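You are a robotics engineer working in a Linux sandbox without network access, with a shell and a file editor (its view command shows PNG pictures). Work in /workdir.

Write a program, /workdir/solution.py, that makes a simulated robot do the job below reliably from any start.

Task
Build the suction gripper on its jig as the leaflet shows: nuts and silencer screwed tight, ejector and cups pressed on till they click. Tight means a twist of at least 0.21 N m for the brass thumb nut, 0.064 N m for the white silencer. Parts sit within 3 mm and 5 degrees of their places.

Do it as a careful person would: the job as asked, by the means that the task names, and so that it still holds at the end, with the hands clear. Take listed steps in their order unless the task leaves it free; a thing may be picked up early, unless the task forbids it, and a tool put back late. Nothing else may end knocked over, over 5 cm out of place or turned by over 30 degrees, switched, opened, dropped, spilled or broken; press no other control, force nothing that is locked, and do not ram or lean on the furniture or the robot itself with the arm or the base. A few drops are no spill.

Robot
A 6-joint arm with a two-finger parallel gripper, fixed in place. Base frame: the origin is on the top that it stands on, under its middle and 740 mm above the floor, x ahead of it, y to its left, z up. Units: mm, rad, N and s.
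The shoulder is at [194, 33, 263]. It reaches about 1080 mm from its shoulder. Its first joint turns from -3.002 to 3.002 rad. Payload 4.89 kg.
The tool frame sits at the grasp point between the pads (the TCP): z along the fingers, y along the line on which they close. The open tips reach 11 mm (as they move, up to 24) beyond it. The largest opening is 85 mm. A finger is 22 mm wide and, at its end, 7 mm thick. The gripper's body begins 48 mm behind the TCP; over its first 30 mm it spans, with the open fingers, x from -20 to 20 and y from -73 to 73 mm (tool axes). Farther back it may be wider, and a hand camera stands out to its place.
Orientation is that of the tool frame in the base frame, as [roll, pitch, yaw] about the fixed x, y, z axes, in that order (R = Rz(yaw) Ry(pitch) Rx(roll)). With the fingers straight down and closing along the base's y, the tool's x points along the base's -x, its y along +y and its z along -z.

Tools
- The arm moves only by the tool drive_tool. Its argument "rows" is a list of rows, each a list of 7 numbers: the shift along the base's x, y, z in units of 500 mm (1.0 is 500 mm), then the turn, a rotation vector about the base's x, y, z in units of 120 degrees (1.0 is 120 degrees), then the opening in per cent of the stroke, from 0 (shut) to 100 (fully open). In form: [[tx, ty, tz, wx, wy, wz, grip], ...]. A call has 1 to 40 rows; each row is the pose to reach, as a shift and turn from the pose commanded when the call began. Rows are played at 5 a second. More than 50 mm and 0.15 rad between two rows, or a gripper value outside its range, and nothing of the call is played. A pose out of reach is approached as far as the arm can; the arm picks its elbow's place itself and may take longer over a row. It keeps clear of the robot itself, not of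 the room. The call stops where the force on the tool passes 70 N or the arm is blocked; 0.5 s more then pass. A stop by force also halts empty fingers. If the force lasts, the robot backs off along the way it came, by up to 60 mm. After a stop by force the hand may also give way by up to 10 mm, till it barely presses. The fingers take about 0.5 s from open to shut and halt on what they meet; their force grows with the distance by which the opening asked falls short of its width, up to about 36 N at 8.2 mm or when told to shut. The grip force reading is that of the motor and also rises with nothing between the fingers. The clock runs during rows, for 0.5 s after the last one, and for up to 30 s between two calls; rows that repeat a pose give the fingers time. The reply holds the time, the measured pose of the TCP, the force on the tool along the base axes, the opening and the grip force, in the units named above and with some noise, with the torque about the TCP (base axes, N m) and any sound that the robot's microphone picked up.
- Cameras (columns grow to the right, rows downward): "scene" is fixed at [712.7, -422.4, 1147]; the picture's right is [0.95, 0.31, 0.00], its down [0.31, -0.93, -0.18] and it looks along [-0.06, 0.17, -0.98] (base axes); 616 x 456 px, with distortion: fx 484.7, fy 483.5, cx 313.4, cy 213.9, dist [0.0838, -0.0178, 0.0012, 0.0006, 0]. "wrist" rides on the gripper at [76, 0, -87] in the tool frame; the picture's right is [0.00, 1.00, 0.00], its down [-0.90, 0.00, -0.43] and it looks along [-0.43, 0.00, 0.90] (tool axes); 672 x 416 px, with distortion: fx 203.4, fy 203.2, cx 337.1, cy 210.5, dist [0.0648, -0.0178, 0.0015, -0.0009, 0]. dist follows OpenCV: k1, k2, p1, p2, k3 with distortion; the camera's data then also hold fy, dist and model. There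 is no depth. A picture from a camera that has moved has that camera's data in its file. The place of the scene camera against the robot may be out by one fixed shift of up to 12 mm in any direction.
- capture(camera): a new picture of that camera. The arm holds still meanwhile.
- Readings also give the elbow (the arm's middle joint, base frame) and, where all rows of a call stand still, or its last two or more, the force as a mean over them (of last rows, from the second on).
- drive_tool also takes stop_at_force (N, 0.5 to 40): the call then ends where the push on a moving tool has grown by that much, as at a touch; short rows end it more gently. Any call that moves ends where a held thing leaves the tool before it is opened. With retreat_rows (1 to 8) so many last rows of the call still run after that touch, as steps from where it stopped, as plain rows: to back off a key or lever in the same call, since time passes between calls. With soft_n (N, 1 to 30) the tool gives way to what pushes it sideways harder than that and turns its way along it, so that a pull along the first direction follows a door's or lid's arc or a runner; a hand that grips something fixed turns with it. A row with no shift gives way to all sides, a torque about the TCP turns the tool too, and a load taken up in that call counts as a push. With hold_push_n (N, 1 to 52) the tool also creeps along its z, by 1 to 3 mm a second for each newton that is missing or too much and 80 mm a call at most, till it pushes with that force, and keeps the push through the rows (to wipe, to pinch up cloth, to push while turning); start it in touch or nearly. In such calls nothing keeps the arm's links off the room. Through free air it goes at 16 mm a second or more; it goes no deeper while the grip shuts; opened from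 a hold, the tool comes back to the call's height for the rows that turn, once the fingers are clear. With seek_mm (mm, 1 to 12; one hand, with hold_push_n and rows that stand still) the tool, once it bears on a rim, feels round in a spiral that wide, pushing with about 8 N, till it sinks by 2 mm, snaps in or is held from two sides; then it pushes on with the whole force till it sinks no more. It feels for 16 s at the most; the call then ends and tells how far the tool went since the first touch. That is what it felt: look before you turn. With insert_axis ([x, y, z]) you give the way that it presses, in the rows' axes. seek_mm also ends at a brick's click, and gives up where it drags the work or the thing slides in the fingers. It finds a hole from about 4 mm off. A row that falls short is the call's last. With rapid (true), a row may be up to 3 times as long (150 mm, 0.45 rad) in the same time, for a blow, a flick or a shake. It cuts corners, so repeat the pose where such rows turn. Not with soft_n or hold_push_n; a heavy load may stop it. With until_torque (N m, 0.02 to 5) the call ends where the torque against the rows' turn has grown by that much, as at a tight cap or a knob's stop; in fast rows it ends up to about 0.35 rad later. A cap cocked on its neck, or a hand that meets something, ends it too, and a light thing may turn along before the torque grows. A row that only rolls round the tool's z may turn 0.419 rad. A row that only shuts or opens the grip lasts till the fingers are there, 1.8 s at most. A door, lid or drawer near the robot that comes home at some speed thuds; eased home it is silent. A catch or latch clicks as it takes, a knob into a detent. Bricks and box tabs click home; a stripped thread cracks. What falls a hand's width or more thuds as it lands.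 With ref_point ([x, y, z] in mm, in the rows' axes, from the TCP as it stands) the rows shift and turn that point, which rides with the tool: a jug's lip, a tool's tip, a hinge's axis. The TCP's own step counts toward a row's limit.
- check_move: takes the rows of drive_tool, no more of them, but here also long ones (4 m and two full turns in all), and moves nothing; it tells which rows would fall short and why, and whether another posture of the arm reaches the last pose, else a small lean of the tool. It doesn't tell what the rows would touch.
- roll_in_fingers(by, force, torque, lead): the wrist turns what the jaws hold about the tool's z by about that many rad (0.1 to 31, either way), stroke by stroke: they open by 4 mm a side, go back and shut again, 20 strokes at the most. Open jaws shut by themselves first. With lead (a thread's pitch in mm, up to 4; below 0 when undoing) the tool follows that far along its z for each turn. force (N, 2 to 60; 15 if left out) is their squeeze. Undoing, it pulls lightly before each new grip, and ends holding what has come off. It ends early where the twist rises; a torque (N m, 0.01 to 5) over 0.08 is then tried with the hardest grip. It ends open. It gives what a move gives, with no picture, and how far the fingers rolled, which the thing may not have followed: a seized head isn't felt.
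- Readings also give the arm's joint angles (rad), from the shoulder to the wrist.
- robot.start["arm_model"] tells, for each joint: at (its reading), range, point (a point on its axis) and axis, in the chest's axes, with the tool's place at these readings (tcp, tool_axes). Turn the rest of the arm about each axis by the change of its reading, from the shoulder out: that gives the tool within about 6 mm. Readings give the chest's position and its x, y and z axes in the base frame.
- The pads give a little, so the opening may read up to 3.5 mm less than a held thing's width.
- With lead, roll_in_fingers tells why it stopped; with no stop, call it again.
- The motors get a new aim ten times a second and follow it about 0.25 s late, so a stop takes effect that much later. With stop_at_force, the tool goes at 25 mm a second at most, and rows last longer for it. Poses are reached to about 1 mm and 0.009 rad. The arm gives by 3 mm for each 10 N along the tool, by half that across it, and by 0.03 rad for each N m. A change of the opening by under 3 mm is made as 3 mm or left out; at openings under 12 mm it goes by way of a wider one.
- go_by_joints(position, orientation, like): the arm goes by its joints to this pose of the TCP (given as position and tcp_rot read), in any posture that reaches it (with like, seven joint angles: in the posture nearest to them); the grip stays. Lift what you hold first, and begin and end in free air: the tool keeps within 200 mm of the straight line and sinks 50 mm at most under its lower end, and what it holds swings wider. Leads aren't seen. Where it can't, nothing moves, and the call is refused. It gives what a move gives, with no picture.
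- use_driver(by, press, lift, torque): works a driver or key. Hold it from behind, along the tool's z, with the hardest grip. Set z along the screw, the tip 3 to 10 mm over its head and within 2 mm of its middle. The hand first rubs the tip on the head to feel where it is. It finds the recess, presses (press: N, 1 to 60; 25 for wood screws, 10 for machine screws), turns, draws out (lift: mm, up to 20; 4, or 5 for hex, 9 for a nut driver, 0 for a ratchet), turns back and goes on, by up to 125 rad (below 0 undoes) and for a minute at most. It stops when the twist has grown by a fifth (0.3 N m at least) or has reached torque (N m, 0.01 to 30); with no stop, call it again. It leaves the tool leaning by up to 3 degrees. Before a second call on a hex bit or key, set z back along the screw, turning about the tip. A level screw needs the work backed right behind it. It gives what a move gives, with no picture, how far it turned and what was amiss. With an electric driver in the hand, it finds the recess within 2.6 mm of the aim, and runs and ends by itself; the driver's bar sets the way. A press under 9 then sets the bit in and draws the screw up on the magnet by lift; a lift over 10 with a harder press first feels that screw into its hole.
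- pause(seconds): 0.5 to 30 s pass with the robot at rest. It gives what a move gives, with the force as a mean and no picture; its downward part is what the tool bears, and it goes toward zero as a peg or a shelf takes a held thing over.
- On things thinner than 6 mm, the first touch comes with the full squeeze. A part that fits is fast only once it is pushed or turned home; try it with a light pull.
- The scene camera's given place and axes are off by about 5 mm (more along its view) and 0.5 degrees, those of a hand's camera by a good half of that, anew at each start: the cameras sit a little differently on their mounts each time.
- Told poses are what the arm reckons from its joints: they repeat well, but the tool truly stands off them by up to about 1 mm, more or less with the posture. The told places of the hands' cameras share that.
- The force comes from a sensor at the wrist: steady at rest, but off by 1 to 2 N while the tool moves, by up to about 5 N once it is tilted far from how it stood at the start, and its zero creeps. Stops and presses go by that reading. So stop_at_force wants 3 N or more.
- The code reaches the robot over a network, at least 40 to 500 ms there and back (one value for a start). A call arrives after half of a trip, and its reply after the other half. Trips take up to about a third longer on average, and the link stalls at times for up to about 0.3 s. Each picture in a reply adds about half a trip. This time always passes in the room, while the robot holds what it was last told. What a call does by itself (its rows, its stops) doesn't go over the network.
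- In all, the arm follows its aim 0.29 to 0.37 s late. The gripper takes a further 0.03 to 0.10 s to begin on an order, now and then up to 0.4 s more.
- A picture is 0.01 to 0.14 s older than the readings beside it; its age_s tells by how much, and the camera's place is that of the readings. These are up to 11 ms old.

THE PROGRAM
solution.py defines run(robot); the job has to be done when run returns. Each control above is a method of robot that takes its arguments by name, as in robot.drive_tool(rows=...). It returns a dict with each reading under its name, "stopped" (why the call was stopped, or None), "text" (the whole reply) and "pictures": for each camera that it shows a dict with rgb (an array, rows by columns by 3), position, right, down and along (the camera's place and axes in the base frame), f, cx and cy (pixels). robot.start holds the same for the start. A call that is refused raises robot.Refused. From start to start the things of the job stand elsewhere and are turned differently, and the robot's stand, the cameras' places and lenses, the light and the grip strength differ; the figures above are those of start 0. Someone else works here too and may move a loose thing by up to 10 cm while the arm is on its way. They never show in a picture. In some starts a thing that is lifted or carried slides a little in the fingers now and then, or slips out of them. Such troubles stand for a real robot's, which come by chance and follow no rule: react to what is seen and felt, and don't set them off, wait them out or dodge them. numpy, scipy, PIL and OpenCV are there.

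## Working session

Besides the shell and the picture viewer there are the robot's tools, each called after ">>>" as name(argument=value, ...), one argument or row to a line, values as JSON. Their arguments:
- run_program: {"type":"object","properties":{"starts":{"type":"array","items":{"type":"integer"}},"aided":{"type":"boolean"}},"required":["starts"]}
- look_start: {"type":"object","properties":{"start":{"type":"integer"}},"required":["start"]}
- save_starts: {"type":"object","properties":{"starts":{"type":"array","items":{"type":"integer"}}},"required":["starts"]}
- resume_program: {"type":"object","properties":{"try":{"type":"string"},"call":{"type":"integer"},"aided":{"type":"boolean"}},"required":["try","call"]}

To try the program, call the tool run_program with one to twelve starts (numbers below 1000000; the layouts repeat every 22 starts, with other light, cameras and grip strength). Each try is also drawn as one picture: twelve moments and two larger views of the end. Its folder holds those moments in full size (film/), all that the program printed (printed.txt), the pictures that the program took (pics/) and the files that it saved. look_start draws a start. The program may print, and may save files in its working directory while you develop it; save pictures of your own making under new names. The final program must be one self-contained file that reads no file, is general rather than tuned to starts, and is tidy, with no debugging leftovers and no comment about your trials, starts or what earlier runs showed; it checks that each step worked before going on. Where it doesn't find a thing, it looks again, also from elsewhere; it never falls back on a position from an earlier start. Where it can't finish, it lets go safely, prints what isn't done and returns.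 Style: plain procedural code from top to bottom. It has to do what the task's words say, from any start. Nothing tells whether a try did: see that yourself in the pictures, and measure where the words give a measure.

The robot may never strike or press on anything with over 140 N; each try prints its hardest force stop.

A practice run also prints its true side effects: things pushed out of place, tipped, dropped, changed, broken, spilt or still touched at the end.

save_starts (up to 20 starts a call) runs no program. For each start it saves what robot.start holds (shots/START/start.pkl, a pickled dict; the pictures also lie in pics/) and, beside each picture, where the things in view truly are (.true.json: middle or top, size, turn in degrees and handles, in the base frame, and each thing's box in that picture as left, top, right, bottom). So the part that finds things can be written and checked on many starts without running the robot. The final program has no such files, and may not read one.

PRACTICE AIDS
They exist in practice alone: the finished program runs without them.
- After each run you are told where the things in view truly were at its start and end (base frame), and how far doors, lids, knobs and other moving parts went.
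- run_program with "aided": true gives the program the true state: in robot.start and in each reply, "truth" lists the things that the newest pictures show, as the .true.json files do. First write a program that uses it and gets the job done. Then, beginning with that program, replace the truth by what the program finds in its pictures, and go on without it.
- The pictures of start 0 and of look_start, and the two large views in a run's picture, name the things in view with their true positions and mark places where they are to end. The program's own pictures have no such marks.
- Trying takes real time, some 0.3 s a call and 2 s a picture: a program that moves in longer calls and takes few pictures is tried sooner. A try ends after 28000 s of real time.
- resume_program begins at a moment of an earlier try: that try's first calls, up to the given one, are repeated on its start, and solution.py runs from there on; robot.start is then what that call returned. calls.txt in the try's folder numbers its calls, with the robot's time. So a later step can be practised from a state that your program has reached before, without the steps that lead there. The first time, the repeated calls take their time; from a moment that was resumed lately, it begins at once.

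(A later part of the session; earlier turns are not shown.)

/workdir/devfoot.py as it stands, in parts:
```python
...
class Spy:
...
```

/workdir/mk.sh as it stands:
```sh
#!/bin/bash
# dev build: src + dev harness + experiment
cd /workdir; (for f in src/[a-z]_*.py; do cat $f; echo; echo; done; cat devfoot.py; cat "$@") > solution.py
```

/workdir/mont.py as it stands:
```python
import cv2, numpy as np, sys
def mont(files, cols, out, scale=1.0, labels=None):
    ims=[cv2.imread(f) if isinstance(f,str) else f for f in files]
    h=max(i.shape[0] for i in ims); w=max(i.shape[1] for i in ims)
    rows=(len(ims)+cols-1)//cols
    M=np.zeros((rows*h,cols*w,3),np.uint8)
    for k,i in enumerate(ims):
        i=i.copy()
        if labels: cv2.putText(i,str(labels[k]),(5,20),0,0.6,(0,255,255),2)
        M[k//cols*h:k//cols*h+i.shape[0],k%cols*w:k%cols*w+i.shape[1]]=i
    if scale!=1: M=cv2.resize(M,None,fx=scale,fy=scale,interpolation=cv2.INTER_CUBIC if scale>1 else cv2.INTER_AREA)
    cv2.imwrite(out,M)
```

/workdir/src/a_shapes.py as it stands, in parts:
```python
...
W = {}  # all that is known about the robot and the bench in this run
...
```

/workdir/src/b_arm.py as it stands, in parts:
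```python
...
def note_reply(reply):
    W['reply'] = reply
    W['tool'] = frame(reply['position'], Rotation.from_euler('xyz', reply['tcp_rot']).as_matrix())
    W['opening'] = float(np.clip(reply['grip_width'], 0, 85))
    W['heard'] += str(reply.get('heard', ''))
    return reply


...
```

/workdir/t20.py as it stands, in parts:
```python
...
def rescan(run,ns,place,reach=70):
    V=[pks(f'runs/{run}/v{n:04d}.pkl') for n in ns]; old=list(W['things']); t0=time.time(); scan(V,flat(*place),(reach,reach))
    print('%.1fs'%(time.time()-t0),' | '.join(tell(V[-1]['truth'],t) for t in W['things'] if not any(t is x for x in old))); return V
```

```bash
cd /workdir; cat src/d_parts.py src/e_grip.py
```

```text
# ---------------------------------------------------------------- finding the parts

BODIES = {kind: [shape(boxes=SHAPES[kind]['boxes'][:1], step=4)['points']] for kind in ('spine', 'rail', 'ejector')}
BODIES.update({kind: [shape(rounds=SHAPES[kind]['rounds'][a:b], step=3)['points'] for a, b in pieces] for kind, pieces in (
    ('nut', [(1, 2)]), ('silencer', [(0, 1), (1, 3)]), ('sleeve', [(0, 1)]), ('cup', [(0, 1), (1, 4)]))})
TILTS = {'nut': (0.3, 0.81, 1.57, 2.85, np.pi), 'silencer': (np.pi / 2, np.pi), 'sleeve': (0.4, np.pi / 2),
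         'cup': (0.45, 0.94, 1.57, 2.2, 2.65, np.pi)}
CELL = 2.5


def body_points(kind):
    """Points around the bulging pieces of a part that have its own colour."""
    return np.concatenate(BODIES[kind])


def middle_of(thing):
    return apply(thing['pose'], SHAPES[thing['kind']]['middle'])


def floor_under(points):
    """The height of the bench, the jig's plate or the board under each point."""
    floor = np.zeros(points.shape[:-1])
    for form, pose in fixtures():
        _, _, _, top, half_x, half_y = form['boxes'][0]
        floor[(np.abs(apply(inverse(pose), points)[..., :2]) < (half_x, half_y)).all(-1)] = top
    return floor


def resting(kind, place, axes):
    """The part's pose with these axes and its middle over the place, lowered until it touches."""
    pose = frame(np.r_[place[:2], 0], axes) @ frame(-SHAPES[kind]['middle'])
    points = apply(pose, SHAPES[kind]['points'][::3])
    return shifted(pose, (floor_under(points) - points[:, 2]).max() * UP)


def colour_match(kind, pose, views):
    """How much better the colour suits the part inside its outline than around it, how well the part is seen,
    and the level shift that would centre it on the patch of colour."""
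    total, weight, shift = 0.0, 0.0, np.zeros(3)
    points = apply(pose, body_points(kind))
    middle, splits = points.mean(0), np.cumsum([len(piece) for piece in BODIES[kind]])[:-1]
    for view in views:
        pixels = project(view, np.concatenate([points, [middle, middle + (1, 0, 0), middle + (0, 1, 0)]]))
        pixels, rates, framed = pixels[:-3], (pixels[-2:] - pixels[-3]).T, in_picture(view, pixels).mean()
        if pixels.min() < -90 or framed < 0.3:
            continue
        size = view['focal'][0] / np.linalg.norm(camera(view)[:3, 3] - middle)
        rim = 2 + int(4 * size)
        (left, top), (right, bottom) = np.maximum(pixels.min(0) - rim - 1, 0).astype(int), (pixels.max(0) + rim + 2).astype(int)
        colour, sight = layers(view)[kind][top:bottom, left:right], view['sight'][top:bottom, left:right]
        mask = np.zeros(colour.shape, np.uint8)
        for piece in np.split(pixels - (left, top), splits):
            cv2.fillConvexPoly(mask, cv2.convexHull(np.int32(8 * piece)), 1, cv2.LINE_8, 3)
        inside = mask * sight
        around = (cv2.dilate(mask, cv2.getStructuringElement(cv2.MORPH_ELLIPSE, (2 * rim + 1,) * 2)) - mask) * sight
        share = (inside.sum() / (mask.sum() + 1) * framed) ** 2 * size * -unit(middle - camera(view)[:3, 3])[2]
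        total += share * ((colour * inside).sum() / (inside.sum() + 1) - (colour * around).sum() / (around.sum() + 1))
        weight += share
        patch, own = cv2.moments(colour * (inside + around)), cv2.moments(inside)
        if min(patch['m00'], own['m00']) > 3:
            off = [patch[m] / patch['m00'] - own[m] / own['m00'] for m in ('m10', 'm01')]
            shift[:2] += share * np.clip(np.linalg.lstsq(rates, off)[0], -8, 8)
    return total / (weight + 0.05), weight, shift / (weight + 0.05)


def colour_spots(kind, views, centre, reach):
    """Places (x, y, yaw) near the centre where a patch of the part's size and colour is seen from above."""
    body = body_points(kind)
    half, height = np.ptp(body, axis=0)[:2] / 2, 0.6 * body[:, 2].max()
    x, y = [np.arange(-r - half[0], r + half[0], CELL) for r in reach]
    grid = apply(centre, np.stack(np.broadcast_arrays(x, y[:, None], 0.0), -1))
    grid[..., 2] = floor_under(grid) + height
    total, weight = np.zeros(grid.shape[:2]), np.full(grid.shape[:2], 0.02)
    for view in views:
        pixels = project(view, grid)
        seen = in_picture(view, pixels) * sample(view['sight'], pixels) * (200 / np.linalg.norm(grid - camera(view)[:3, 3], axis=2)) ** 2
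        total, weight = total + seen * sample(layers(view)[kind], pixels), weight + seen
    span = np.arange(-np.ceil(np.hypot(*half) / CELL) - 5, np.ceil(np.hypot(*half) / CELL) + 6) * CELL
    yaws, answers = np.arange(0, np.pi, np.pi if kind in ROUND else 7 / half[0]), []
    for yaw in yaws:
        spun = (span + 1j * span[:, None]) * np.exp(-1j * yaw)
        out = abs(spun) - half[0] if kind in ROUND else np.maximum(abs(spun.real) - half[0], abs(spun.imag) - half[1])
        inside, around = out < 0, (out > 3) & (out < 11)
        answers.append(cv2.filter2D(np.float32(total / weight), -1, np.float32(inside / inside.sum() - around / around.sum())))
    best, spots = np.max(answers, 0), []
    while best.max() > 0.17 and len(spots) < 16:
        at = np.unravel_index(np.argmax(best), best.shape)
        spots.append((*grid[at][:2], yaw_of(centre) + yaws[np.argmax([a[at] for a in answers])]))
        best[np.linalg.norm(grid - grid[at], axis=2) < 1.6 * half[1]] = 0
    return spots


def ways_to_lie(kind, yaw):
    """Groups of axes that the part may rest with, one group for each tilt, the upright one first."""
    if kind in ROUND:
        return [[np.eye(3)]] + [[turn(t * heading(h)) for h in np.arange(0, 6.2, 0.39 if t < 3 else 7)] for t in TILTS[kind]]
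    rolls = [(0, 0, 0), (np.pi / 2, 0, 0), (-np.pi / 2, 0, 0)] + (kind == 'ejector') * [(np.pi, 0, 0)]
    return [[turn(yaw * UP) @ turn(roll)] for roll in rolls]


def rated(kind, pose, share, views, bonus=1.0):
    colour, seen, _ = colour_match(kind, pose, views)
    return {'kind': kind, 'pose': pose, 'score': bonus * max(colour, 0) * share ** 0.6, 'colour': colour, 'share': share,
            'seen': seen, 'placed': False}


def identify(kind, spot, views, others):
    """The likeliest pose of a part of this kind at the spot, as a thing with a score."""
    form, upright, tried = SHAPES[kind], resting(kind, spot, turn(spot[2] * UP)), []
    views = sorted(views, key=lambda view: -colour_match(kind, upright, [view])[1])[:3]

    def centred(pose):
        shift = colour_match(kind, pose, views)[2] if form['half'].max() < 50 else 0
        return resting(kind, apply(pose, form['middle']) + shift, pose[:3, :3])

    for group in ways_to_lie(kind, spot[2]):
        place = apply(centred(centred(resting(kind, spot, group[0]))), form['middle'])
        poses = sorted((resting(kind, place, axes) for axes in group), key=lambda p: -colour_match(kind, p, views)[0])
        poses = [centred(centred(pose)) for pose in poses[:4]]
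        tried += sorted(((colour_match(kind, pose, views)[0], pose) for pose in poses), key=lambda pair: -pair[0])[:2]
        if tried[0][0] < 0.1:
            break
    things = []
    for _, pose in tried[:1] + sorted(tried[1:], key=lambda pair: -pair[0])[:5 * (tried[0][0] > 0.1)]:
        pose, _ = fit(form, pose, views, LYING, others, (3, 2, 2, 1.3))
        pose, share = fit(form, resting(kind, apply(pose, form['middle']), pose[:3, :3]), views, LYING, others, (1, 0.8))
        things.append(rated(kind, pose, share, views, 1.0 if things else 1.06 if kind in ROUND else 1.15))
    things.sort(key=lambda t: -t['score'])
    if form['half'][0] > 50 and things[0]['score'] > 0.15:
        slid = [fit(form, things[0]['pose'] @ frame((x, 0, 0)), views, LYING, others, FINE) for x in range(-18, 19, 4)]
        things = sorted(things + [rated(kind, *max(slid, key=lambda found: found[1]), views, 1.15)], key=lambda t: -t['score'])
    if sum(colour_match(kind, things[0]['pose'], [view])[1] > 0.6 for view in views) > 1:
        leaning = [fit(form, t['pose'], views, LOOSE, others, (3, 2, 2) + FINE) for t in things[:3]]
        things += [rated(kind, pose, share, views, 0.92) for pose, share in leaning if kind not in ROUND or tilt_of(pose) > 0.12]
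    return max(things, key=lambda t: t['score'])


def scan(views, centre, reach):
    """Finds the loose parts within reach (x, y) of a pose anew. What the views do not show is kept as it was."""
    fixed = [(form, pose) for form, pose in room() if not any(pose is t['pose'] for t in loose())]
    held = [] if W['held'] is None else [W['held']['kind']]
    for view in views:
        view['sight'] = clear_sight(view, fixed + [(SHAPES[kind], view['tool'] @ W['in_hand']) for kind in held])

    def within(place):
        return (np.abs(apply(inverse(centre), np.r_[place[:2], 0])[:2]) < reach).all()

    kept = [t for t in W['things'] if t['placed'] or t is W['held'] or not within(middle_of(t))
            or colour_match(t['kind'], t['pose'], views)[1] < 0.3]
    found, new = [], []
    for kind in COUNTS:
        if sum(t['placed'] for t in W['things'] if t['kind'] == kind) < COUNTS[kind]:
            for spot in colour_spots(kind, views, centre, reach):
                taken = [(SHAPES[t['kind']], t['pose']) for t in found if t['score'] > 0.3 and t['kind'] not in ROUND]
                if within(spot) and gap(np.array([[*spot[:2], 8]]), taken) > 3:
                    found.append(identify(kind, spot, views, fixed))
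    for thing in sorted(found, key=lambda t: -t['score']):
        if thing['score'] > 0.15 and not any(overlap(thing, other) for other in new):
            new.append(thing)
    W['things'] = [t for t in kept if t['placed'] or t is W['held'] or not any(overlap(t, other) for other in new)] + new


def loose(kind=None):
    return [t for t in W['things'] if not t['placed'] and t is not W['held'] and kind in (None, t['kind'])]


def overlap(one, other):
    """Whether two things would fill much of the same space."""
    for a, b in ((one, other), (other, one)):
        core = SHAPES[a['kind']]['middle'] + 0.6 * (body_points(a['kind'])[::4] - SHAPES[a['kind']]['middle'])
        if (distance(SHAPES[b['kind']], apply(inverse(b['pose']) @ a['pose'], core)) < 0).mean() > 0.15:
            return True
    return np.linalg.norm(middle_of(one) - middle_of(other)) < 14
# ---------------------------------------------------------------- choosing grips

GRIPS = {  # width between the pads, height of the gripped point on the part's axis, its depth behind the finger tips
    'spine': (44, 8, 4.5), 'rail': (30, 7, 0.5), 'ejector': (30, 13, 6), 'nut': (29.5, 10.5, 6),
    'silencer': (22, 21, 8), 'sleeve': (21, 11, 6), 'cup': (40, 24, 10)}
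HOVER = 50.0


def lowest(kind, pose):
    return apply(pose, SHAPES[kind]['points'])[:, 2].min()


def pinches(kind, pose):
    """Ways to close on a part, as (cost, point, direction, width). Only those that cost nothing suit its final place."""
    width, height, _ = GRIPS[kind]
    point, axis, half = apply(pose, (0, 0, height)), pose[:3, 2], SHAPES[kind]['half']
    if kind not in ROUND:
        ways = [(abs(x) * half[0] / 8, point + x * half[0] * pose[:3, 0], direction, size) for x in (0, -0.25, 0.25, -0.5, 0.5)
                for direction, size in ((pose[:3, 1], width), (axis, 2 * height))] + [(3, point, pose[:3, 0], 2 * half[0])]
    elif abs(axis[2]) > 0.93:
        ways = [(0, point, unit(np.cross(axis, heading(yaw))), width) for yaw in np.arange(36) * np.pi / 36]
    else:
        across, ways = unit(np.cross(axis, UP)), []
        for skew, shift in product(np.arange(-4, 5) * 0.17, (0, -5, 5)):
            side, end = turn(skew * UP) @ across, turn(skew * UP) @ axis
            ways += [(25 * abs(skew) + abs(shift), point + shift * axis, side, width),
                     (25 * abs(skew) + abs(shift) + 5, apply(pose, SHAPES[kind]['middle']) + shift * across, end, 2 * half[2])]
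    return [way for way in ways if way[3] < 70 and abs(way[2][2]) < 0.4]


def squared(kind, in_hand):
    """The part's pose in the hand once the pads have squared and centred it."""
    y = in_hand[1, :3]
    face = unit(y * (1, 1, 0)) if kind in ROUND and abs(y[2]) < 0.7 else np.sign(y) * (abs(y) == abs(y).max())
    middle = apply(in_hand, SHAPES[kind]['middle'] if kind in ROUND else GRIPS[kind][1] * UP)
    return shifted(turned(in_hand, swing(in_hand[:3, :3] @ face, (0, 1, 0)), middle), (0, -middle[1], 0))


def hand_gap(tool, opening, others):
    """The room that the hand has at this pose and on its way straight down to it, up to 6 mm."""
    hand, least = hand_shape(opening), 6.0
    others = [(form, pose) for form, pose in others if np.linalg.norm(pose[:3, 3] - tool[:3, 3]) < 250 + 2 * form['half'].max()]
    for at in (shifted(tool, rise * UP) for rise in (0, 20, 40)):
        least = gap(apply(at, hand['points']), others, enough=least)
        for form, pose in others:
            if least < 0:
                return least
            least = gap(apply(pose, form['points'][::4]), [(hand, at)], enough=least)
    return least


def tightness(tool, width, opening, thing):
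    """0 where the arm and the hand have ample room to take or leave the thing at this pose, endless where they have none."""
    others = room(thing)
    reach = min(arm_gap(tool, others), arm_gap(shifted(tool, HOVER * UP), others))
    if reach < 4 or apply(tool, hand_shape(width)['points'])[:, 2].min() < 1:
        return np.inf
    space = hand_gap(tool, opening, room())
    if space > 0.5:
        space = min(space, hand_gap(tool, width, others))
    return 6 - space + max(0, 20 - reach) / 5 + 8 * max(0, 2 - space) if space > 0.5 else np.inf


def wrist_cost(tool):
    """Small for poses that are near the present one and well inside the wrist's range."""
    q, here = joints_for(tool), joints_for(W['aim'])
    if not in_range(q):
        return np.inf
    return max(0, abs(q[5]) - 2.2) + (0 if here is None else 0.1 * abs(q[5] - here[5]))


def best_rest(kind, pose, tool, width):
    """How the part is best set down from this grip, as (cost, axes): upright, turned part of the way, or as it lies."""
    part_way = 1.85 if tilt_of(pose) > 2 else 0 if kind in ROUND else 0.75
    about = tool[:3, 1] if kind in ROUND else pose[:3, 0]
    options = [(np.inf, None)]
    for spin in (swing(pose[:3, 2], UP), part_way * about, -part_way * about, np.zeros(3)):
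        rest = frame(axes=turn(spin) @ pose[:3, :3])
        hand = shifted(rest, -lowest(kind, rest) * UP) @ inverse(pose) @ tool
        if apply(hand, hand_shape(width)['points'])[:, 2].min() > 1.2:
            lean = angle_between(hand[:3, 2], -UP)
            options.append((20 * tilt_of(rest) + 5 * lean ** 2 + 100 * max(0, lean - 1.05), rest[:3, :3]))
    return min(options, key=lambda option: option[0])


def best_grip(thing, final):
    """The best (tool pose, width, opening) for taking the part, or None.

    A final grip is upright and centred, as fitting the part needs it; any other serves to set it down elsewhere.
    """
    kind, pose, options = thing['kind'], thing['pose'], []
    floor = lowest(kind, pose)
    for cost, point, direction, width in pinches(kind, pose):
        if final and (cost or tilt_of(pose) > 0.12):
            continue
        for side, lean, share in product(BOTH, *(([0], [1]) if final else (np.arange(-6, 7) * 0.2, (1, 0.5, 0.2)))):
            y = side * direction
            z = turn(lean * y) @ unit(y[2] * y - UP)
            axes = np.stack([np.cross(y, z), y, z], 1)
            depth = share * min(GRIPS[kind][2], (point[2] - floor - 2 - 11 * abs(axes[2, 0])) / -z[2])
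            tool = frame(point - z * (tip_reach(width) - depth), axes)
            total = cost + wrist_cost(tool) + 5 * lean ** 2 + 2 / share
            if depth > 0 and total < np.inf:
                total += 0 if final else best_rest(kind, pose, tool, width)[0]
                options += [(total + extra, (tool, width, width + spare)) for extra, spare in ((0, 12), (1, 6), (1, 18))]
    return cheapest(options, lambda grip: tightness(*grip, thing))


def best_put(poses, thing, in_hand, width, hindrance=lambda pose: 0):
    """Of the (cost, pose) pairs for the part, the pose that the hand brings it to best, or None."""
    out = inverse(in_hand)

    def extra(pose):
        cost = wrist_cost(pose @ out)
        cost += hindrance(pose) if cost < np.inf else 0
        return cost + (tightness(pose @ out, width, width + 10, thing) if cost < np.inf else 0)

    return cheapest(poses, extra)
```

```bash
cd /workdir; cat src/f_handle.py
```

```text
# ---------------------------------------------------------------- looking around

def look_around(place, distance, count):
    views = []
    for _ in range(count):
        views.append(look_at(place, distance, views))
    return views


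def find_bench():
    """Finds the jig, the leaflet and the board, and with the jig the true seat of the hand camera."""
    scene = make_view(W['robot'].capture(camera='scene')['pictures']['scene'])
    W['tone'] = np.log(np.median(scene['image'], (0, 1)) + 10)
    W['jig'], score = find_jig([scene])
    if score < 0.5:
        raise Trouble('the jig is not to be seen')
    note_bench_tone([scene])
    sightings = [find_leaflet([scene])]
    travel(raised(W['aim'], 400), 85)
    high = look_at(W['jig'][:3, 3], 540)
    note_bench_tone([high])
    W['jig'], _ = search([high], jig_marks(13), W['jig'], (40, 40, 0.2), (10, 10, 0.07))
    W['board'], _ = find_board([high])
    W['leaflet'], _ = max(sightings + [find_leaflet([high])], key=lambda found: found[1])
    if (inverse(W['jig']) @ W['board'])[0, 3] < 0:
        W['jig'] = W['jig'] @ flat(0, 0, 0, np.pi)
    views = [high] + look_around(apply(W['jig'], (0, 0, 35)), 230, 3)
    if not calibrate(views):
        raise Trouble('the views of the jig do not agree')
    note_bench_tone(views[1:])
    fit_leaflet(views)
    return views


def fit_leaflet(views):
    face, share = fit(LEAFLET, W['leaflet'] @ LEAFLET_LEAN, views, LYING, spreads=(8, 6) + COARSE)
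    if share > 0.35:
        W['leaflet'] = face @ inverse(LEAFLET_LEAN)
    return share > 0.35


def survey(distance, views=()):
    """Looks over the whole bench for the board and the loose parts."""
    views, step = list(views), 0.8 * distance
    for row, y in enumerate(np.arange(-140, 141, 0.7 * distance)):
        for x in np.arange(-290, 560, step)[::1 - 2 * (row % 2)]:
            try:
                views.append(look_at(apply(W['jig'], (x, y, 0)), distance))
            except NoRoom:
                continue
    board, _ = find_board(views)
    W['board'], _ = max((fit(BOARD, board @ flat(0, 0, 0, yaw), views, LYING) for yaw in (0, np.pi)), key=lambda found: found[1])
    scan(views, W['jig'] @ flat(50, 0), (620, 330))
    known = [middle_of(t) for t in loose() if t['score'] > 0.4]
    known += [corner for form, pose in fixtures() for corner in apply(pose, form['points'][::20])]
    hull = cv2.convexHull(np.float32(known)[:, :2].copy())
    grid = apply(W['jig'], [(x, y, 0) for x in range(-450, 600, 30) for y in range(-300, 301, 30)])
    W['spots'] += [spot for spot in grid if cv2.pointPolygonTest(hull, spot[:2], False) >= 0]


def inspect(thing):
    """Looks closely at a part. Gives it as it truly lies, or None, after a wider look, if it is not there."""
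    place = middle_of(thing)
    scan(look_around(place, 190, 2), flat(*place[:2]), (70, 70))
    found = [t for t in loose(thing['kind']) if t['score'] > 0.25 and np.linalg.norm(middle_of(t) - place) < 60]
    if found:
        return min(found, key=lambda t: np.linalg.norm(middle_of(t) - place))
    W['things'] = [t for t in W['things'] if t is not thing]
    scan(look_around(place, 300, 2), flat(*place[:2]), (170, 170))
    return None


def locate(kind):
    """A loose part of this kind, freshly seen from near by."""
    for distance in (None, 330, 240):
        if distance:
            survey(distance)
        for _ in range(3):
            thing = loose(kind) and inspect(max(loose(kind), key=lambda t: t['score']))
            if thing:
                return thing
    raise Trouble(f'no loose {kind} is to be found')


def colour_at(kind, pose, view, others):
    view['sight'] = clear_sight(view, others, apply(pose, body_points(kind))[:, 2].mean())
    return colour_match(kind, pose, [view])[0]


# ---------------------------------------------------------------- picking up and setting down

def pick(thing, tool, width, opening):
    kind, others = thing['kind'], scenery(thing)
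    travel(shifted(tool, HOVER * UP), opening)
    view = look()
    freedom = STANDING if kind in ROUND and abs(thing['pose'][2, 2]) > 0.93 else LYING
    pose, share = fit(SHAPES[kind], thing['pose'], [view], freedom, others)
    if share < 0.25 or colour_at(kind, pose, view, others) < 0.1 or np.linalg.norm(pose[:3, 3] - thing['pose'][:3, 3]) > 6:
        raise Trouble(f'the {kind} is not where it was')
    tool, thing['pose'] = pose @ inverse(thing['pose']) @ tool, pose
    settle(shifted(tool, 20 * UP))
    lift(-20, 5, stop_at_force=6)
    if W['tool'][2, 3] > tool[2, 3] + 3:
        raise Trouble(f'the fingers met something above the {kind}')
    set_grip(width - 8 if kind == 'cup' else 0)
    if not holding() or not -10 < W['opening'] - width < 3:
        raise Trouble(f'the fingers did not close on the {kind}')
    W.update(held=thing, in_hand=squared(kind, inverse(W['tool']) @ pose), width=width)
    lift(HOVER)


def measure_in_hand(view):
    """Sees how the part sits in the fingers, which it may have slid in."""
    form, tool = SHAPES[W['held']['kind']], W['tool']
    firm, slid = [fit(form, tool @ W['in_hand'], [view], freedom, spreads=spreads, axes=tool[:3, :3]) for freedom, spreads in (
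        ((1, 0.1, 0.05, 0.002, 0.002, 0.002), FINE), ((8, 0.1, 8, 0.002, 0.3, 0.002), (6, 5) + COARSE))]
    W['in_hand'] = inverse(tool) @ (slid if slid[1] > firm[1] + 0.05 else firm)[0]


def ease_off(free):
    """Lifts until the tool presses no harder than it did in free air."""
    for _ in range(5):
        push = W['reply']['force'][2] - free
        if push < 2.5:
            break
        lift(0.28 * push)


def let_go():
    thing, W['held'] = W['held'], None
    thing['pose'] = W['tool'] @ W['in_hand']
    set_grip(W['width'] + 10)


def set_aside():
    """Sets the held part down on a free spot of the bench, as nearly upright as the grip allows."""
    thing, kind = W['held'], W['held']['kind']
    pose, others = W['tool'] @ W['in_hand'], room()
    _, axes = best_rest(kind, pose, W['tool'], W['width'])
    axes = pose[:3, :3] if axes is None else axes
    spots = [(np.linalg.norm(spot - pose[:3, 3]) / 100 + (90 - gap(spot[None] + 5 * UP, others, enough=90.0)) / 8, spot) for spot in W['spots']]
    rests = [resting(kind, (1e4, 0), turn(yaw * UP) @ axes) for yaw in np.arange(12) * np.pi / 6]
    poses = [(cost, shifted(rest, spot - (1e4, 0, 0))) for cost, spot in spots if cost < 14 for rest in rests]

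    def hindrance(rest):
        upright = [frame(apply(rest, SHAPES[kind]['middle']) + 15 * UP, tool_axes(yaw_of(rest) + yaw)) for yaw in (0, np.pi)]
        roomy = gap(apply(rest, SHAPES[kind]['points'][::5]), others) > 18
        return 0 if roomy and max(arm_gap(tool, others) for tool in upright) > 15 else np.inf

    rest = best_put(poses, thing, W['in_hand'], W['width'], hindrance)
    crowded = rest is None
    if crowded:
        rest = thing['pose']
    travel(shifted(rest @ inverse(W['in_hand']), HOVER * UP))
    measure_in_hand(look())
    tool = rest @ inverse(W['in_hand'])
    settle(shifted(tool, 30 * UP))
    free = W['reply']['force'][2]
    lift(-22, 5, stop_at_force=5) or lift(-14, 1.5, stop_at_force=3.5)
    if W['tool'][2, 3] > tool[2, 3] + 6:
        W['spots'] = [spot for spot in W['spots'] if np.linalg.norm(spot[:2] - rest[:2, 3]) > 70]
        raise Trouble(f'something lies where the {kind} was to go')
    ease_off(free)
    let_go()
    lift(HOVER)
    if crowded:
        raise NoRoom(f'there is no free spot for the {kind}')


def move_aside(thing):
    grip = best_grip(thing, final=False)
    if grip is None:
        raise NoRoom(f"there is no room to grip the {thing['kind']}")
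    pick(thing, *grip)
    set_aside()


# ---------------------------------------------------------------- the leaflet

def leaflet_hold(path):
    """The tool's pose on the leaflet's top edge, in the leaflet's frame, that the arm can follow the path with, or None."""
    others = scenery() + [(STAND, np.eye(4))]

    def hindrance(hold):
        gaps = [arm_gap(pose @ hold @ frame(-back * UP), others + [(LEAFLET_ROOM, pose @ LEAFLET_LEAN)]) for pose in path for back in (0, 70)]
        return 0 if min(gaps) > 10 else np.inf

    holds = [LEAFLET_LEAN @ frame((x, 2, 296), turn(np.pi * heading(yaw))) for x in (0, -30, 30) for yaw in (0, np.pi / 2)]
    return cheapest([(abs(hold[0, 3]) / 10 + wrist_cost(path[0] @ hold), hold) for hold in holds], hindrance)


def carry_leaflet(goal):
    """Takes the leaflet by its top edge and stands it at the goal."""
    views = look_around(apply(W['leaflet'] @ LEAFLET_LEAN, (0, 0, 200)), 380, 2)
    if not fit_leaflet(views):
        W['leaflet'], _ = find_leaflet(views)
        raise Trouble('the leaflet is not where it was')
    start = W['leaflet']
    path = [shifted(pose, 8 * UP) for pose in [start] + straight(start, goal, 20.0)]
    hold = leaflet_hold(path)
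    if hold is None:
        raise Trouble('the leaflet is out of reach')
    travel(start @ hold @ frame(-70 * UP), 50)
    try:
        if move(start @ hold, 10, stop_at_force=5):
            raise Trouble('the fingers met the leaflet too early')
        free = W['reply']['force'][2]
        set_grip(0)
        if not drive([pose @ hold for pose in path]):
            move(shifted(goal @ hold, -3 * UP), 1.5, stop_at_force=4)
            ease_off(free)
        W['leaflet'] = flat(*(W['tool'] @ inverse(hold))[:2, 3], 0, yaw_of(W['tool'] @ inverse(hold)))
    finally:
        set_grip(50)
        move(W['aim'] @ frame(-70 * UP), 20)
    if not fit_leaflet(look_around(apply(W['leaflet'] @ LEAFLET_LEAN, (0, 0, 200)), 380, 1)):
        raise Trouble('the leaflet did not come along')
    return np.linalg.norm(W['leaflet'][:2, 3] - goal[:2, 3]) < 15


def leaflet_in_way():
    """Whether the arm would meet the leaflet over a corner of the jig or over one of the parts."""
    places = [apply(W['jig'], (95 * s, 80 * t, 70)) for s, t in product(BOTH, BOTH)] + [middle_of(t) for t in loose() if t['score'] > 0.3]
    for place in places:
        inward = np.arctan2(*(SHOULDER - place)[1::-1])
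        tools = [frame(place + 20 * UP, tool_axes(inward, lean)) for lean in sorted(np.arange(-4, 5) * 0.2, key=abs)]
        tools = [tool for tool in tools if in_range(joints_for(tool))]
        if tools and arm_gap(tools[0], [(LEAFLET_ROOM, W['leaflet'] @ LEAFLET_LEAN)]) < 0:
            return True
    return False


def make_room():
    """Moves the leaflet along the bench, away from the arm, as far as the bench is bare."""
    home, along = W['leaflet'], W['jig'][:3, 0]
    view = look_at(apply(home, (380, 90, 0)), 380)
    sight, by = clear_sight(view, room()), 0
    while by < 320:
        strip = apply(home, [(210, y, 0) for y in range(0, 200, 8)]) + (by + 30) * along
        pixels = project(view, strip)[None]
        taken = sample(sight, pixels) * in_picture(view, pixels) * (1 - sample(layers(view)['bench'], pixels))
        if taken.sum() > 4 or gap(strip + 5 * UP, scenery()) < 10 or leaflet_hold([home, shifted(home, (by + 30) * along)]) is None:
            break
        by += 10
    if by < 40:
        raise Trouble('the leaflet has nowhere to go')
    W['leaflet_home'] = home
    until_done(carry_leaflet, shifted(home, by * along))


# ---------------------------------------------------------------- fitting the parts

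FITS = {  # the height above its place at which a part meets the rim, and how far it then sinks freely
    'spine': (10, 10), 'rail': (23, 23), 'nut': (9.2, 1.6), 'ejector': (10, 9),
    'silencer': (8, 3), 'sleeve': (31.5, 31.5), 'cup': (9, 8)}
THREADS = {'nut': (1.25, 0.4), 'silencer': (0.9, 0.15)}  # pitch, and a torque well above what counts as tight


def seats(kind, goal):
    return [(0, goal @ flat(0, 0, 0, yaw)) for yaw in np.arange(0, 6.2, np.pi / 12 if kind in ROUND else np.pi)]


def feel_in(kind, seat):
    """Taps the held part around its place, the likeliest spot first, until it sinks in. The seat is the tool's.

    The first tap is made beside the place, to feel how high the rim is.
    """
    rim, sink = FITS[kind]
    span = np.arange(-4.5, 4.6, 0.25)
    spots = np.stack(np.meshgrid(span, span), -1)
    odds = (1 + (spots ** 2).sum(-1) / 2.5) ** -2
    move(shifted(seat, 3.5 * seat[:3, 1] + (rim + 8) * UP))
    lift(-12, 1.5, stop_at_force=3.5)
    rim = W['tool'][2, 3] - seat[2, 3] if W['tool'][2, 3] - seat[2, 3] > rim - 3 else rim
    for _ in range(36):
        spot = spots.reshape(-1, 2)[np.argmax(cv2.GaussianBlur(odds, (0, 0), 2.2))]
        out, above = shifted(W['aim'], (seat[2, 3] + rim + 2.5 - W['aim'][2, 3]) * UP), shifted(seat, np.r_[spot, rim + 2.5])
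        down = straight(above, shifted(above, -(sink + 5) * UP), 1.5)
        drive(straight(W['aim'], out, 4.0) + [out, above, above] + down, stop_at_force=3.5)
        if 1.5 < seat[2, 3] + rim - W['tool'][2, 3] < sink - 1:
            lift(down[-1][2, 3] - W['aim'][2, 3], 2.0, stop_at_force=10)
        if seat[2, 3] + rim - W['tool'][2, 3] > max(0.6 * sink, sink - 2.2):
            return
        odds *= 1 - 0.85 * np.exp(-(((spots - W['tool'][:2, 3] + seat[:2, 3]) ** 2).sum(-1) / 0.7 ** 2) ** 2)
    raise Trouble(f'the {kind} does not go in')


def press(kind, free):
    """Pushes straight down until the click is heard."""
    W['heard'] = ''
    lift(-16, 1.2, stop_at_force=28)
    for _ in range(5):
        if 'snap' not in W['heard'] and W['reply']['force'][2] - free < 45:
            lift(-2)
    ease_off(free)
    if 'snap' not in W['heard']:
        raise Trouble(f'the {kind} did not click')


def screw(kind):
    """Turns the part in until the twist has twice risen to its torque. The fingers end open."""
    (pitch, torque), stops, rolled = THREADS[kind], 0, 0.0
    for _ in range(8):
        reply = note_reply(W['robot'].roll_in_fingers(by=25, lead=pitch, torque=torque))
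        W['aim'], W['grip'] = W['tool'], W['opening']
        rolled += reply.get('fingers rolled', 0)
        stops += 'rose to the torque' in (reply['stopped'] or '')
        if stops == 2:
            return rolled * pitch / (2 * np.pi)
    raise Trouble(f'the {kind} does not get tight')


def fit_part(base, offset):
    """Brings the held part to its place on the base, or on the jig, and makes it fast there."""
    thing, kind = W['held'], W['held']['kind']
    goal = (base['pose'] if base else W['jig']) @ offset
    pose = best_put(seats(kind, goal), thing, W['in_hand'], W['width'])
    if pose is None:
        raise NoRoom(f"the hand does not get to the {kind}'s place")
    travel(shifted(pose @ inverse(W['in_hand']), (FITS[kind][0] + 30) * UP))
    view = look()
    measure_in_hand(view)
    if base:
        others = scenery(base) + [(SHAPES[kind], W['tool'] @ W['in_hand'])]
        seen, share = fit(SHAPES[base['kind']], base['pose'], [view], (2, 2, 0.02, 0.0005, 0.0005, 0.02), others, (3,) + FINE)
        if share > 0.3:
            pose, base['pose'] = seen @ inverse(base['pose']) @ pose, seen
    free, W['heard'] = W['reply']['force'][2], ''
    feel_in(kind, pose @ inverse(W['in_hand']))
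    if kind in ('ejector', 'cup'):
        set_grip(0)
        press(kind, free)
    ease_off(free)
    if kind in THREADS:
        thing['pose'], W['held'] = W['tool'] @ W['in_hand'], None
        screw(kind)
    else:
        let_go()
    lift(HOVER)
    view, others = look(), scenery(thing)
    seen, _ = fit(SHAPES[kind], pose, [view], (2, 2, 0.02, 0.0005, 0.0005, 0.02), others, FINE)
    if colour_at(kind, seen, view, others) < 0.08 and colour_at(kind, pose, look_at(pose[:3, 3], 190, [view]), others) < 0.08:
        W['things'] = [t for t in W['things'] if t is not thing]
        scan(look_around(pose[:3, 3] * (1, 1, 0), 320, 2), W['jig'], (300, 300))
        raise Trouble(f'the {kind} is not in its place')
    thing.update(pose=seen, placed=True)
    return thing


# ---------------------------------------------------------------- the job

def recover(trouble):
    """Gets the hand free and empty after a step that failed, and makes room if that was lacking."""
    thing = W['held']
    if thing is not None and not holding():
        W['things'], W['held'] = [t for t in W['things'] if t is not thing], None
    if W['held'] is None:
        set_grip(max(W['grip'], W['opening'], W['width'] + 6))
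    place = W['tool'][:3, 3] * (1, 1, 0)
    if gap(apply(W['tool'], hand_points(W['opening'])), room(), enough=20.0) < 20 or W['tool'][2, 3] < 70:
        lift(HOVER, 10)
    if W['held'] is not None:
        set_aside()
    elif thing is not None:
        scan(look_around(place, 320, 2), flat(*place[:2]), (220, 220))
    if isinstance(trouble, NoRoom) and 'leaflet' in W and 'leaflet_home' not in W and W['spots']:
        make_room()


def until_done(step, *arguments):
    """Repeats a step, recovering from what goes wrong in it, until it gives a result."""
    trouble, failures = None, 0
    for _ in range(20):
        try:
            if trouble is not None:
                recover(trouble)
            trouble = None
            result = step(*arguments)
            if result:
                return result
        except Trouble as failure:
            trouble, failures = failure, failures + 1
            print(f'Trying again: {trouble}.')
            if failures > 6:
                break
    raise Trouble(str(trouble or 'a step makes no headway'))


def on_jig(thing):
    return (np.abs(apply(inverse(W['jig']), middle_of(thing))[:2]) < JIG['half'][:2] + 5).all()


def clear_jig():
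    """Takes one loose part off the jig's plate, where the gripper would cover it. True once there is none."""
    strays = [t for t in loose() if on_jig(t)]
    thing = strays and inspect(max(strays, key=lambda t: t['score']))
    if thing and on_jig(thing):
        move_aside(thing)
    return not strays


def mount(kind, base, offset):
    """Fits a part of this kind and gives it back; one that lies badly is first only stood where it can be gripped."""
    goal = (base['pose'] if base else W['jig']) @ offset
    width, height, depth = GRIPS[kind]
    in_hand = inverse(frame((height + tip_reach(width) - depth) * UP, tool_axes(0)))
    if best_put(seats(kind, goal), None, in_hand, width) is None:
        raise NoRoom(f"the hand does not get to the {kind}'s place")
    thing = locate(kind)
    grip = best_grip(thing, final=True)
    if grip is None:
        return move_aside(thing)
    pick(thing, *grip)
    return fit_part(base, offset)


def build():
    survey(330, until_done(find_bench)[1:])
    if leaflet_in_way():
        make_room()
        survey(330)
    until_done(clear_jig)
    spine = until_done(mount, 'spine', None, flat(0, 0, 40))
    rails = [until_done(mount, 'rail', spine, flat(95 * side, 0, 16, np.pi / 2)) for side in BOTH]
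    for side in BOTH:
        until_done(mount, 'nut', spine, flat(95 * side, 0, 30))
    ejector = until_done(mount, 'ejector', spine, flat(0, 0, 16))
    until_done(mount, 'silencer', ejector, flat(0, 0, 18))
    for (kind, height), rail, end in product((('sleeve', 14), ('cup', 36)), rails, BOTH):
        until_done(mount, kind, rail, flat(80 * end, 0, height))


def tidy_up():
    if W['held'] is not None:
        recover(None)
    if 'leaflet_home' in W:
        until_done(carry_leaflet, W['leaflet_home'])
    travel(raised(W['aim'], 330), 85)


def run(robot):
    W.clear()
    W.update(robot=robot, eye=np.eye(4), things=[], spots=[], held=None, grip=85.0, width=0.0, heard='')
    note_reply(robot.start)
    W.update(aim=W['tool'], mount=inverse(W['tool']) @ make_view(robot.start['pictures']['wrist'])['told'])
    for stage in (build, tidy_up):
        try:
            stage()
        except (Trouble, robot.Refused) as trouble:
            print(f'Giving up: {trouble}.')
    missing = {kind: count - sum(t['placed'] for t in W['things'] if t['kind'] == kind) for kind, count in COUNTS.items()}
    missing = ', '.join(f'{count} x {kind}' for kind, count in missing.items() if count)
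    print(f'Not fitted: {missing}.' if missing else 'The gripper is built.')
```

```bash
cd /workdir; cat t20.py; cat dv.py; (OMP_NUM_THREADS=1 timeout 200 python3 -c "
from t20 import *
rescan('024_start11',(113,116),(395,-554))
" 2>&1 | tail -20) 
```

```text
from dv import *
def tell(truth,t):
    m=middle_of(t); c=[x for x in truth or [] if x['name'].endswith(t['kind']) and np.linalg.norm(x['centre']-m)<30]
    d=f"{t['kind']}{m.round().astype(int)} T{np.degrees(tilt_of(t['pose'])):.0f} {t['score']:.2f}={t['colour']:.2f}*{t['share']:.2f}"
    if not c: return 'FALSE '+d
    x=min(c,key=lambda x:np.linalg.norm(x['centre']-m)); return d+f" err{(m-x['centre']).round(1)} T{x['tilt']}"
def rescan(run,ns,place,reach=70):
    V=[pks(f'runs/{run}/v{n:04d}.pkl') for n in ns]; old=list(W['things']); t0=time.time(); scan(V,flat(*place),(reach,reach))
    print('%.1fs'%(time.time()-t0),' | '.join(tell(V[-1]['truth'],t) for t in W['things'] if not any(t is x for x in old))); return V
import pickle, json, glob, sys, time
from mont import mont
for _f in sorted(glob.glob('/workdir/src/[a-y]_*.py')): exec(compile(open(_f).read(),_f,'exec'),globals())
W['eye']=np.eye(4)
np.set_printoptions(suppress=True,precision=2,linewidth=170)
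def pk(f):
    P=pickle.load(open(f,'rb')); return make_view(P,frame(P['tcp'],P['R']),P['w'])
def overlay(view,items,others=(),zoom=3,box=None,pad=15):
    E=[seen_edges(f,p,view,others)[1] for f,p in items]; A=np.concatenate(E+[np.zeros((0,2))])
    if box is None:
        if len(A)==0: return np.zeros((50,50,3),np.uint8)
        box=np.r_[np.maximum(A.min(0)-pad,0),A.max(0)+pad].astype(int)
    im=view['image'][box[1]:box[3],box[0]:box[2],::-1].clip(0,255).astype(np.uint8)
    if zoom>20: zoom=zoom/max(im.shape[:2])
    im=cv2.resize(im,None,fx=zoom,fy=zoom,interpolation=cv2.INTER_CUBIC)
    for k,e in enumerate(E):
      for u in e: cv2.circle(im,tuple(np.round(((u-box[:2]+.5)*zoom-.5)*8).astype(int)),6,[(0,255,0),(255,0,255),(0,255,255)][k%3],-1,cv2.LINE_AA,3)
    return im
def pp(T): return f"{T[:3,3].round(2)} yaw {np.degrees(yaw_of(T)):.2f} ax {T[:3,2].round(3)}"
def pks(f):
    P=pickle.load(open(f,'rb')); W.update(P['state'])
    if P['rgb'].ndim<3: P['rgb']=cv2.imdecode(P['rgb'],1)
    v=make_view(P,frame(P['tcp'],P['R']),P['w']) if P['camera']=='wrist' else make_view(P); v['truth']=P['truth']; v['raw']=np.asarray(P['rgb']); return v
def crop(v,point,half=45,zoom=4):
    u=np.round(project(v,np.array(point,float))).astype(int); im=cv2.copyMakeBorder(v['raw'][...,::-1].copy(),200,200,200,200,0)
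    return cv2.resize(im[u[1]+200-half:u[1]+200+half,u[0]+200-half:u[0]+200+half],None,fx=zoom,fy=zoom,interpolation=cv2.INTER_CUBIC)
import kin
def true_things(s):
    out=[]
    for t in kin.truth(s%22):
        k=t['name'].split()[-1]; c=np.array(t['centre'],float); yaw=np.radians(t['yaw'])
        if k not in SHAPES: continue
        if t['tilt']<5: pose=flat(c[0],c[1],t['foot_top_z'][0],yaw+(np.pi/2 if k=='rail' else 0))
        else: pose=frame(c,turn(swing(UP,heading(yaw+np.pi))*t['tilt']/90))@frame(-SHAPES[k]['middle'])
        out.append({'kind':k,'pose':pose,'tilt':t['tilt'],'c':c})
    return out
def true_leaflet(s):
    L=[t for t in kin.truth(s%22) if t['name']=='leaflet']
    return flat(*L[0]['centre'][:2],0,np.radians(L[0]['yaw']))@flat(0,-96) if L else None
1.4s spine[ 396 -555   19] T0 0.68=0.78*0.64 err[ 0.7 -0.9 -0.6] T0
```

```bash
cd /workdir; OMP_NUM_THREADS=1 timeout 300 python3 mock.py 11 2>&1 | tail -10; cat mock.py
```

```text
11 35s 444 112 2132  nut(555 T0 L0->T0 L0) silencer(667 T90 L0->T90 L0) nut(479 T0 L0->T0 L0) ejector(355 T0 L11->T0 L11) silencer(778 T90 L46->T0 L44) sleeve(949 T0 L11->T0 L11) [The gripper is built.]
from dv import *
import dv, os
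G=dv.__dict__
JIGS={0:(600,-110),1:(500,-360),2:(650,-10),3:(500,-260),4:(550,-310),5:(550,-60),6:(537.4,99,45),7:(600,-160),8:(500,-260),9:(500,-360),10:(600,-60),11:(500,-360),12:(450,-310),13:(650,-110),14:(500,-360),15:(360.6,417.2,45),16:(450,-310),17:(550,-160),18:(550,-60),19:(608.1,169.7,45),20:(537.7,28,45),21:(600,40)}
rng=np.random.default_rng(0)
class R:
    Refused=ZeroDivisionError
    def __init__(s,n):
        s.start=pickle.load(open(f'/workdir/shots/{n}/start.pkl','rb')); s.T=frame(s.start['position'],Rotation.from_euler('xyz',s.start['tcp_rot']).as_matrix()); s.aim=s.T
        s.m=inverse(s.T)@make_view(s.start['pictures']['wrist'])['told']
        j=JIGS[n]; s.jig=flat(j[0],j[1],0,np.radians(j[2]) if len(j)>2 else 0); s.board=s.jig@flat(305,-40.5); s.leaf=true_leaflet(n)
        if s.leaf is None: s.leaf=s.jig@flat(20,200)
        s.things=true_things(n); s.held=None; s.w=85.; s.calls=0; s.pics=0; s.rows=0; s.ev=[]; s.F=0; s.hit=set(); s.leafheld=None
    def reply(s,stopped=None,**k):
        s.calls+=1
        return dict(position=s.T[:3,3].round(1).tolist(),tcp_rot=Rotation.from_matrix(s.T[:3,:3]).as_euler('xyz').round(3).tolist(),text='',stopped=stopped,grip_width=s.w,finger_force=30. if s.held or s.leafheld is not None else 0.,force=[0,0,0],**k)
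    def stop_height(s,p,force):
        k=s.held['kind']; sp=s.jig@flat(0,0,40)
        goals={'spine':[(0,0,0)],'rail':[(95*a,0,16) for a in BOTH],'nut':[(95*a,0,30) for a in BOTH],'ejector':[(0,0,16)],'silencer':[(0,0,34)],'sleeve':[(95*a,80*b,30) for a in BOTH for b in BOTH],'cup':[(95*a,80*b,52) for a in BOTH for b in BOTH]}[k]
        for g in apply(sp,goals):
            d=np.linalg.norm(g[:2]-p[:2,3])
            if d<6 and p[2,3]>g[2]-3 and tilt_of(p)<.1: return g[2]+(FITS[k][0] if d>0.8 and p[2,3]>g[2]+FITS[k][0]-1.6 or d>2 else 0 if force>20 else FITS[k][0]-FITS[k][1])
        return resting(k,apply(p,SHAPES[k]['middle']),p[:3,:3])[2,3]
    def drive_tool(s,rows,stop_at_force=None):
        assert 1<=len(rows)<=40; base=s.aim; prev=base; stopped=None; k={}
        for r in rows:
            s.rows+=1
            T=frame(base[:3,3]+500*np.array(r[:3]),turn(np.radians(120)*np.array(r[3:6]))@base[:3,:3]); d=inverse(prev)@T
            assert np.linalg.norm(d[:3,3])<=50 and np.linalg.norm(turn_of(d[:3,:3]))<=.15,(d,len(rows)); prev=T
            q=joints_for(T)
            if q is None or (q<(-2.96,-.6,.035,-1.15,0,-3.05)).any() or (q>(2.96,1.95,2.86,4.76,2.96,3.05)).any(): s.hit.add('range')
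            else:
                _,c,rad=arm_at(q)
                if gap(c,[(LEAFLET,s.leaf@LEAFLET_LEAN)],rad)<0: s.hit.add('arm-leaflet')
            if s.held:
                p=T@s.ih; h=s.stop_height(p,stop_at_force or 0) if T[2,3]<s.T[2,3]-.01 else -99
                if p[2,3]<h:
                    T=shifted(T,(h-p[2,3])*UP); stopped='force'
                    if (stop_at_force or 0)>20: k['heard']='snap'
                s.held['pose']=T@s.ih
            if s.leafheld is not None:
                s.leaf=T@s.leafheld
                if s.leaf[2,3]<-.5: T=shifted(T,-s.leaf[2,3]*UP); s.leaf=T@s.leafheld; stopped='force'
            s.T=s.aim=T; want=r[6]*.85
            if s.leafheld is not None:
                if want>10: s.leafheld=None; s.w=want; s.ev.append('leaflet->%s'%(inverse(s.jig)@s.leaf)[:2,3].round())
            elif s.held:
                if want>s.w+3: s.release(); s.w=want
            elif want<s.w-8 and (want==0 or abs(want-32)<.01) and len(rows)==3:
                t=min(s.things,key=lambda t:np.linalg.norm(middle_of(t)-apply(T,(0,0,15))))
                if T[2,3]>200: s.leafheld=inverse(T)@s.leaf; s.w=3.; continue
                s.held=t; s.ih=squared(t['kind'],inverse(T)@t['pose']); s.w=np.ptp(apply(s.ih,SHAPES[t['kind']]['points'])[:,1])-1 if t['kind'] in ROUND or abs(s.ih[1,2])<.5 else 2*GRIPS[t['kind']][1]
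                if t['kind']=='cup': s.w=36
                s.note=f"{t['kind']}({np.linalg.norm(middle_of(t)[:2]-(60,0)):.0f} T{np.degrees(tilt_of(t['pose'])):.0f} L{np.degrees(angle_between(T[:3,2],-UP)):.0f}"
            else: s.w=want
            if T[2,3]<200 and gap(apply(T,hand_shape(round(s.w))['points']),[(JIG,s.jig),(LEAFLET,s.leaf@LEAFLET_LEAN)]+[(SHAPES[t['kind']],t['pose']) for t in s.things if t is not s.held])<-1: s.hit.add(f'hand@{s.calls}')
            if stopped: break
        return s.reply(stopped,**k)
    def release(s):
        t=s.held; s.held=None; tl=tilt_of(t['pose'])
        if t['pose'][2,3]<35:
            s.ev.append(s.note+f"->T{np.degrees(tl):.0f} L{np.degrees(angle_between(s.T[:3,2],-UP)):.0f})")
            if 0.5<tl and t['kind']=='cup':
                a=t['pose'][:3,2]; t['pose']=resting('cup',middle_of(t),turn(swing(UP,a)*0.94/tl))
        else: t['fixed']=True
    def roll_in_fingers(s,by,lead,torque):
        if s.held: t=s.held; t['pose']=shifted(t['pose'],(FITS[t['kind']][1]-FITS[t['kind']][0])*UP); s.T=s.aim=shifted(s.T,(FITS[t['kind']][1]-FITS[t['kind']][0])*UP); s.release(); s.w+=10
        return s.reply('the twist at the wrist rose to the torque asked for',**{'fingers rolled':19.})
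    def capture(s,camera):
        s.pics+=1; a=s.T@s.m
        return {'pictures':{camera:dict(s.start['pictures'][camera],**(dict(position=a[:3,3],right=a[:3,0],down=a[:3,1],along=a[:3,2]) if camera=='wrist' else {}))}}
def near(kind,pose):
    c=[t for t in rb.things if t['kind']==kind and np.linalg.norm(middle_of(t)-apply(pose,SHAPES[kind]['middle']))<9]; return c[0] if c else None
def m_fit(form,pose,views,freedom,others=(),spreads=0,axes=0):
    if form is BOARD: return rb.board,.7
    if form is LEAFLET: return rb.leaf@LEAFLET_LEAN,.7
    k=[k for k in SHAPES if SHAPES[k] is form][0]; t=near(k,pose)
    if not t: return pose,0.
    return shifted(pose,middle_of(t)-apply(pose,form['middle'])+np.r_[rng.normal(0,.4,2),0]),.7
def m_scan(views,centre,reach):
    within=lambda t:(np.abs(apply(inverse(centre),middle_of(t))[:2])<reach).all()
    W['things']=[t for t in W['things'] if t['placed'] or t is W['held'] or not within(t)]+[dict(kind=t['kind'],pose=t['pose'],score=rng.uniform(.5,.7),placed=False) for t in rb.things if within(t) and not t.get('fixed') and t is not rb.held]
def m_layers(view):
    im=np.ones(view['image'].shape[:2],np.float32); P=project(view,apply(rb.jig,list(product((560,760),(230,430),(0,90)))))
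    cv2.fillConvexPoly(im,cv2.convexHull(np.int32(P[P[:,0]>-90])),0); return {'bench':im}
G.update(fit=m_fit,scan=m_scan,colour_at=lambda k,p,v,o:0.7*bool(near(k,p)),find_jig=lambda v:(rb.jig,1),search=lambda *a:(rb.jig,1),find_board=lambda v:(rb.board,1),find_leaflet=lambda v:(rb.leaf,1),calibrate=lambda v:True,note_bench_tone=lambda v:0,layers=m_layers)
if __name__=='__main__':
  for n in map(int,sys.argv[1:]):
    rb=R(n); t=time.time(); G['print']=lambda *a:rb.ev.append('['+' '.join(map(str,a)).replace('Trying again: ','')+']'); run(rb)
    print(n,'%.0fs'%(time.time()-t),rb.calls,rb.pics,rb.rows,rb.hit or '',*rb.ev,flush=True)
```

```bash
cd /workdir; cat >> devfoot.py <<'EOF'
def restore(robot, ck):
    S=pickle.loads(ck); n=S.pop('_n'); W.clear(); W.update(S); W['robot']=Spy(robot,n); note_reply(robot.start)
EOF
./mk.sh /dev/null
```

```text
(no output)
```

>>> run_program(
  starts=[11],
  aided=true,
)

```text
start 11: the program ran to its end; ended at 1388 s after 603 calls; force stops 0; side effects: none; picture: runs/025_start11/film.png
truly, at the start (base frame, mm): gripper spine middle [395.0, -554.0, 20.0], turned 169.0 degrees; black cup rail middle [299.0, -235.0, 23.0], turned -168.0 degrees; yellow buffer sleeve middle [882.0, -475.0, 19.0], turned -155.0 degrees; yellow buffer sleeve middle [780.0, -303.0, 19.0], turned 92.0 degrees; black cup rail middle [200.0, -324.0, 23.0], turned -2.0 degrees; yellow buffer sleeve middle [569.0, -509.0, 11.0], turned 154.0 degrees; yellow buffer sleeve middle [834.0, -437.0, 19.0], turned 10.0 degrees; brass thumb nut middle [431.0, -303.0, 18.0], turned -37.0 degrees; blue suction cup middle [894.0, -157.0, 17.0], turned -2.0 degrees; blue suction cup middle [787.0, -531.0, 17.0], turned -78.0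 degrees; brass thumb nut middle [440.0, -405.0, 18.0], turned -115.0 degrees; blue suction cup middle [700.0, -413.0, 25.0], turned 133.0 degrees; blue suction cup middle [680.0, -237.0, 17.0], turned 150.0 degrees; red vacuum ejector middle [92.0, -354.0, 13.0], turned -4.0 degrees; white silencer middle [582.0, -415.0, 21.0], turned -144.0 degrees; leaflet middle [621.0, -93.0, 133.0], turned 0.0 degrees
truly, at the end (base frame, mm): gripper spine middle [500.0, -360.0, 60.0], turned 180.0 degrees; black cup rail middle [405.0, -359.0, 79.0], turned 180.0 degrees; yellow buffer sleeve middle [405.0, -439.0, 81.0], turned 158.0 degrees; yellow buffer sleeve middle [595.0, -279.0, 81.0], turned 75.0 degrees; black cup rail middle [594.0, -360.0, 79.0], turned 0.0 degrees; yellow buffer sleeve middle [595.0, -440.0, 81.0], turned 157.0 degrees; yellow buffer sleeve middle [405.0, -279.0, 81.0], turned -6.0 degrees; brass thumb nut middle [405.0, -360.0, 78.0], turned -86.0 degrees; blue suction cup middle [594.0, -280.0, 109.0], turned -19.0 degrees; blue suction cup middle [405.0, -279.0, 109.0], turned -94.0 degrees; brass thumb nut middle [595.0, -360.0, 78.0], turned -150.0 degrees; blue suction cup middle [594.0, -440.0, 109.0], turned 119.0 degrees; blue suction cup middle [404.0, -439.0, 109.0], turned 122.0 degrees; red vacuum ejector middle [500.0, -360.0, 69.0], turned 0.0 degrees; white silencer middle [500.0, -360.0, 91.0], turned -138.0 degrees; leaflet middle [621.0, -93.0, 133.0], turned 0.0 degrees
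Trying again: the cup has left the fingers.
The gripper is built.
```

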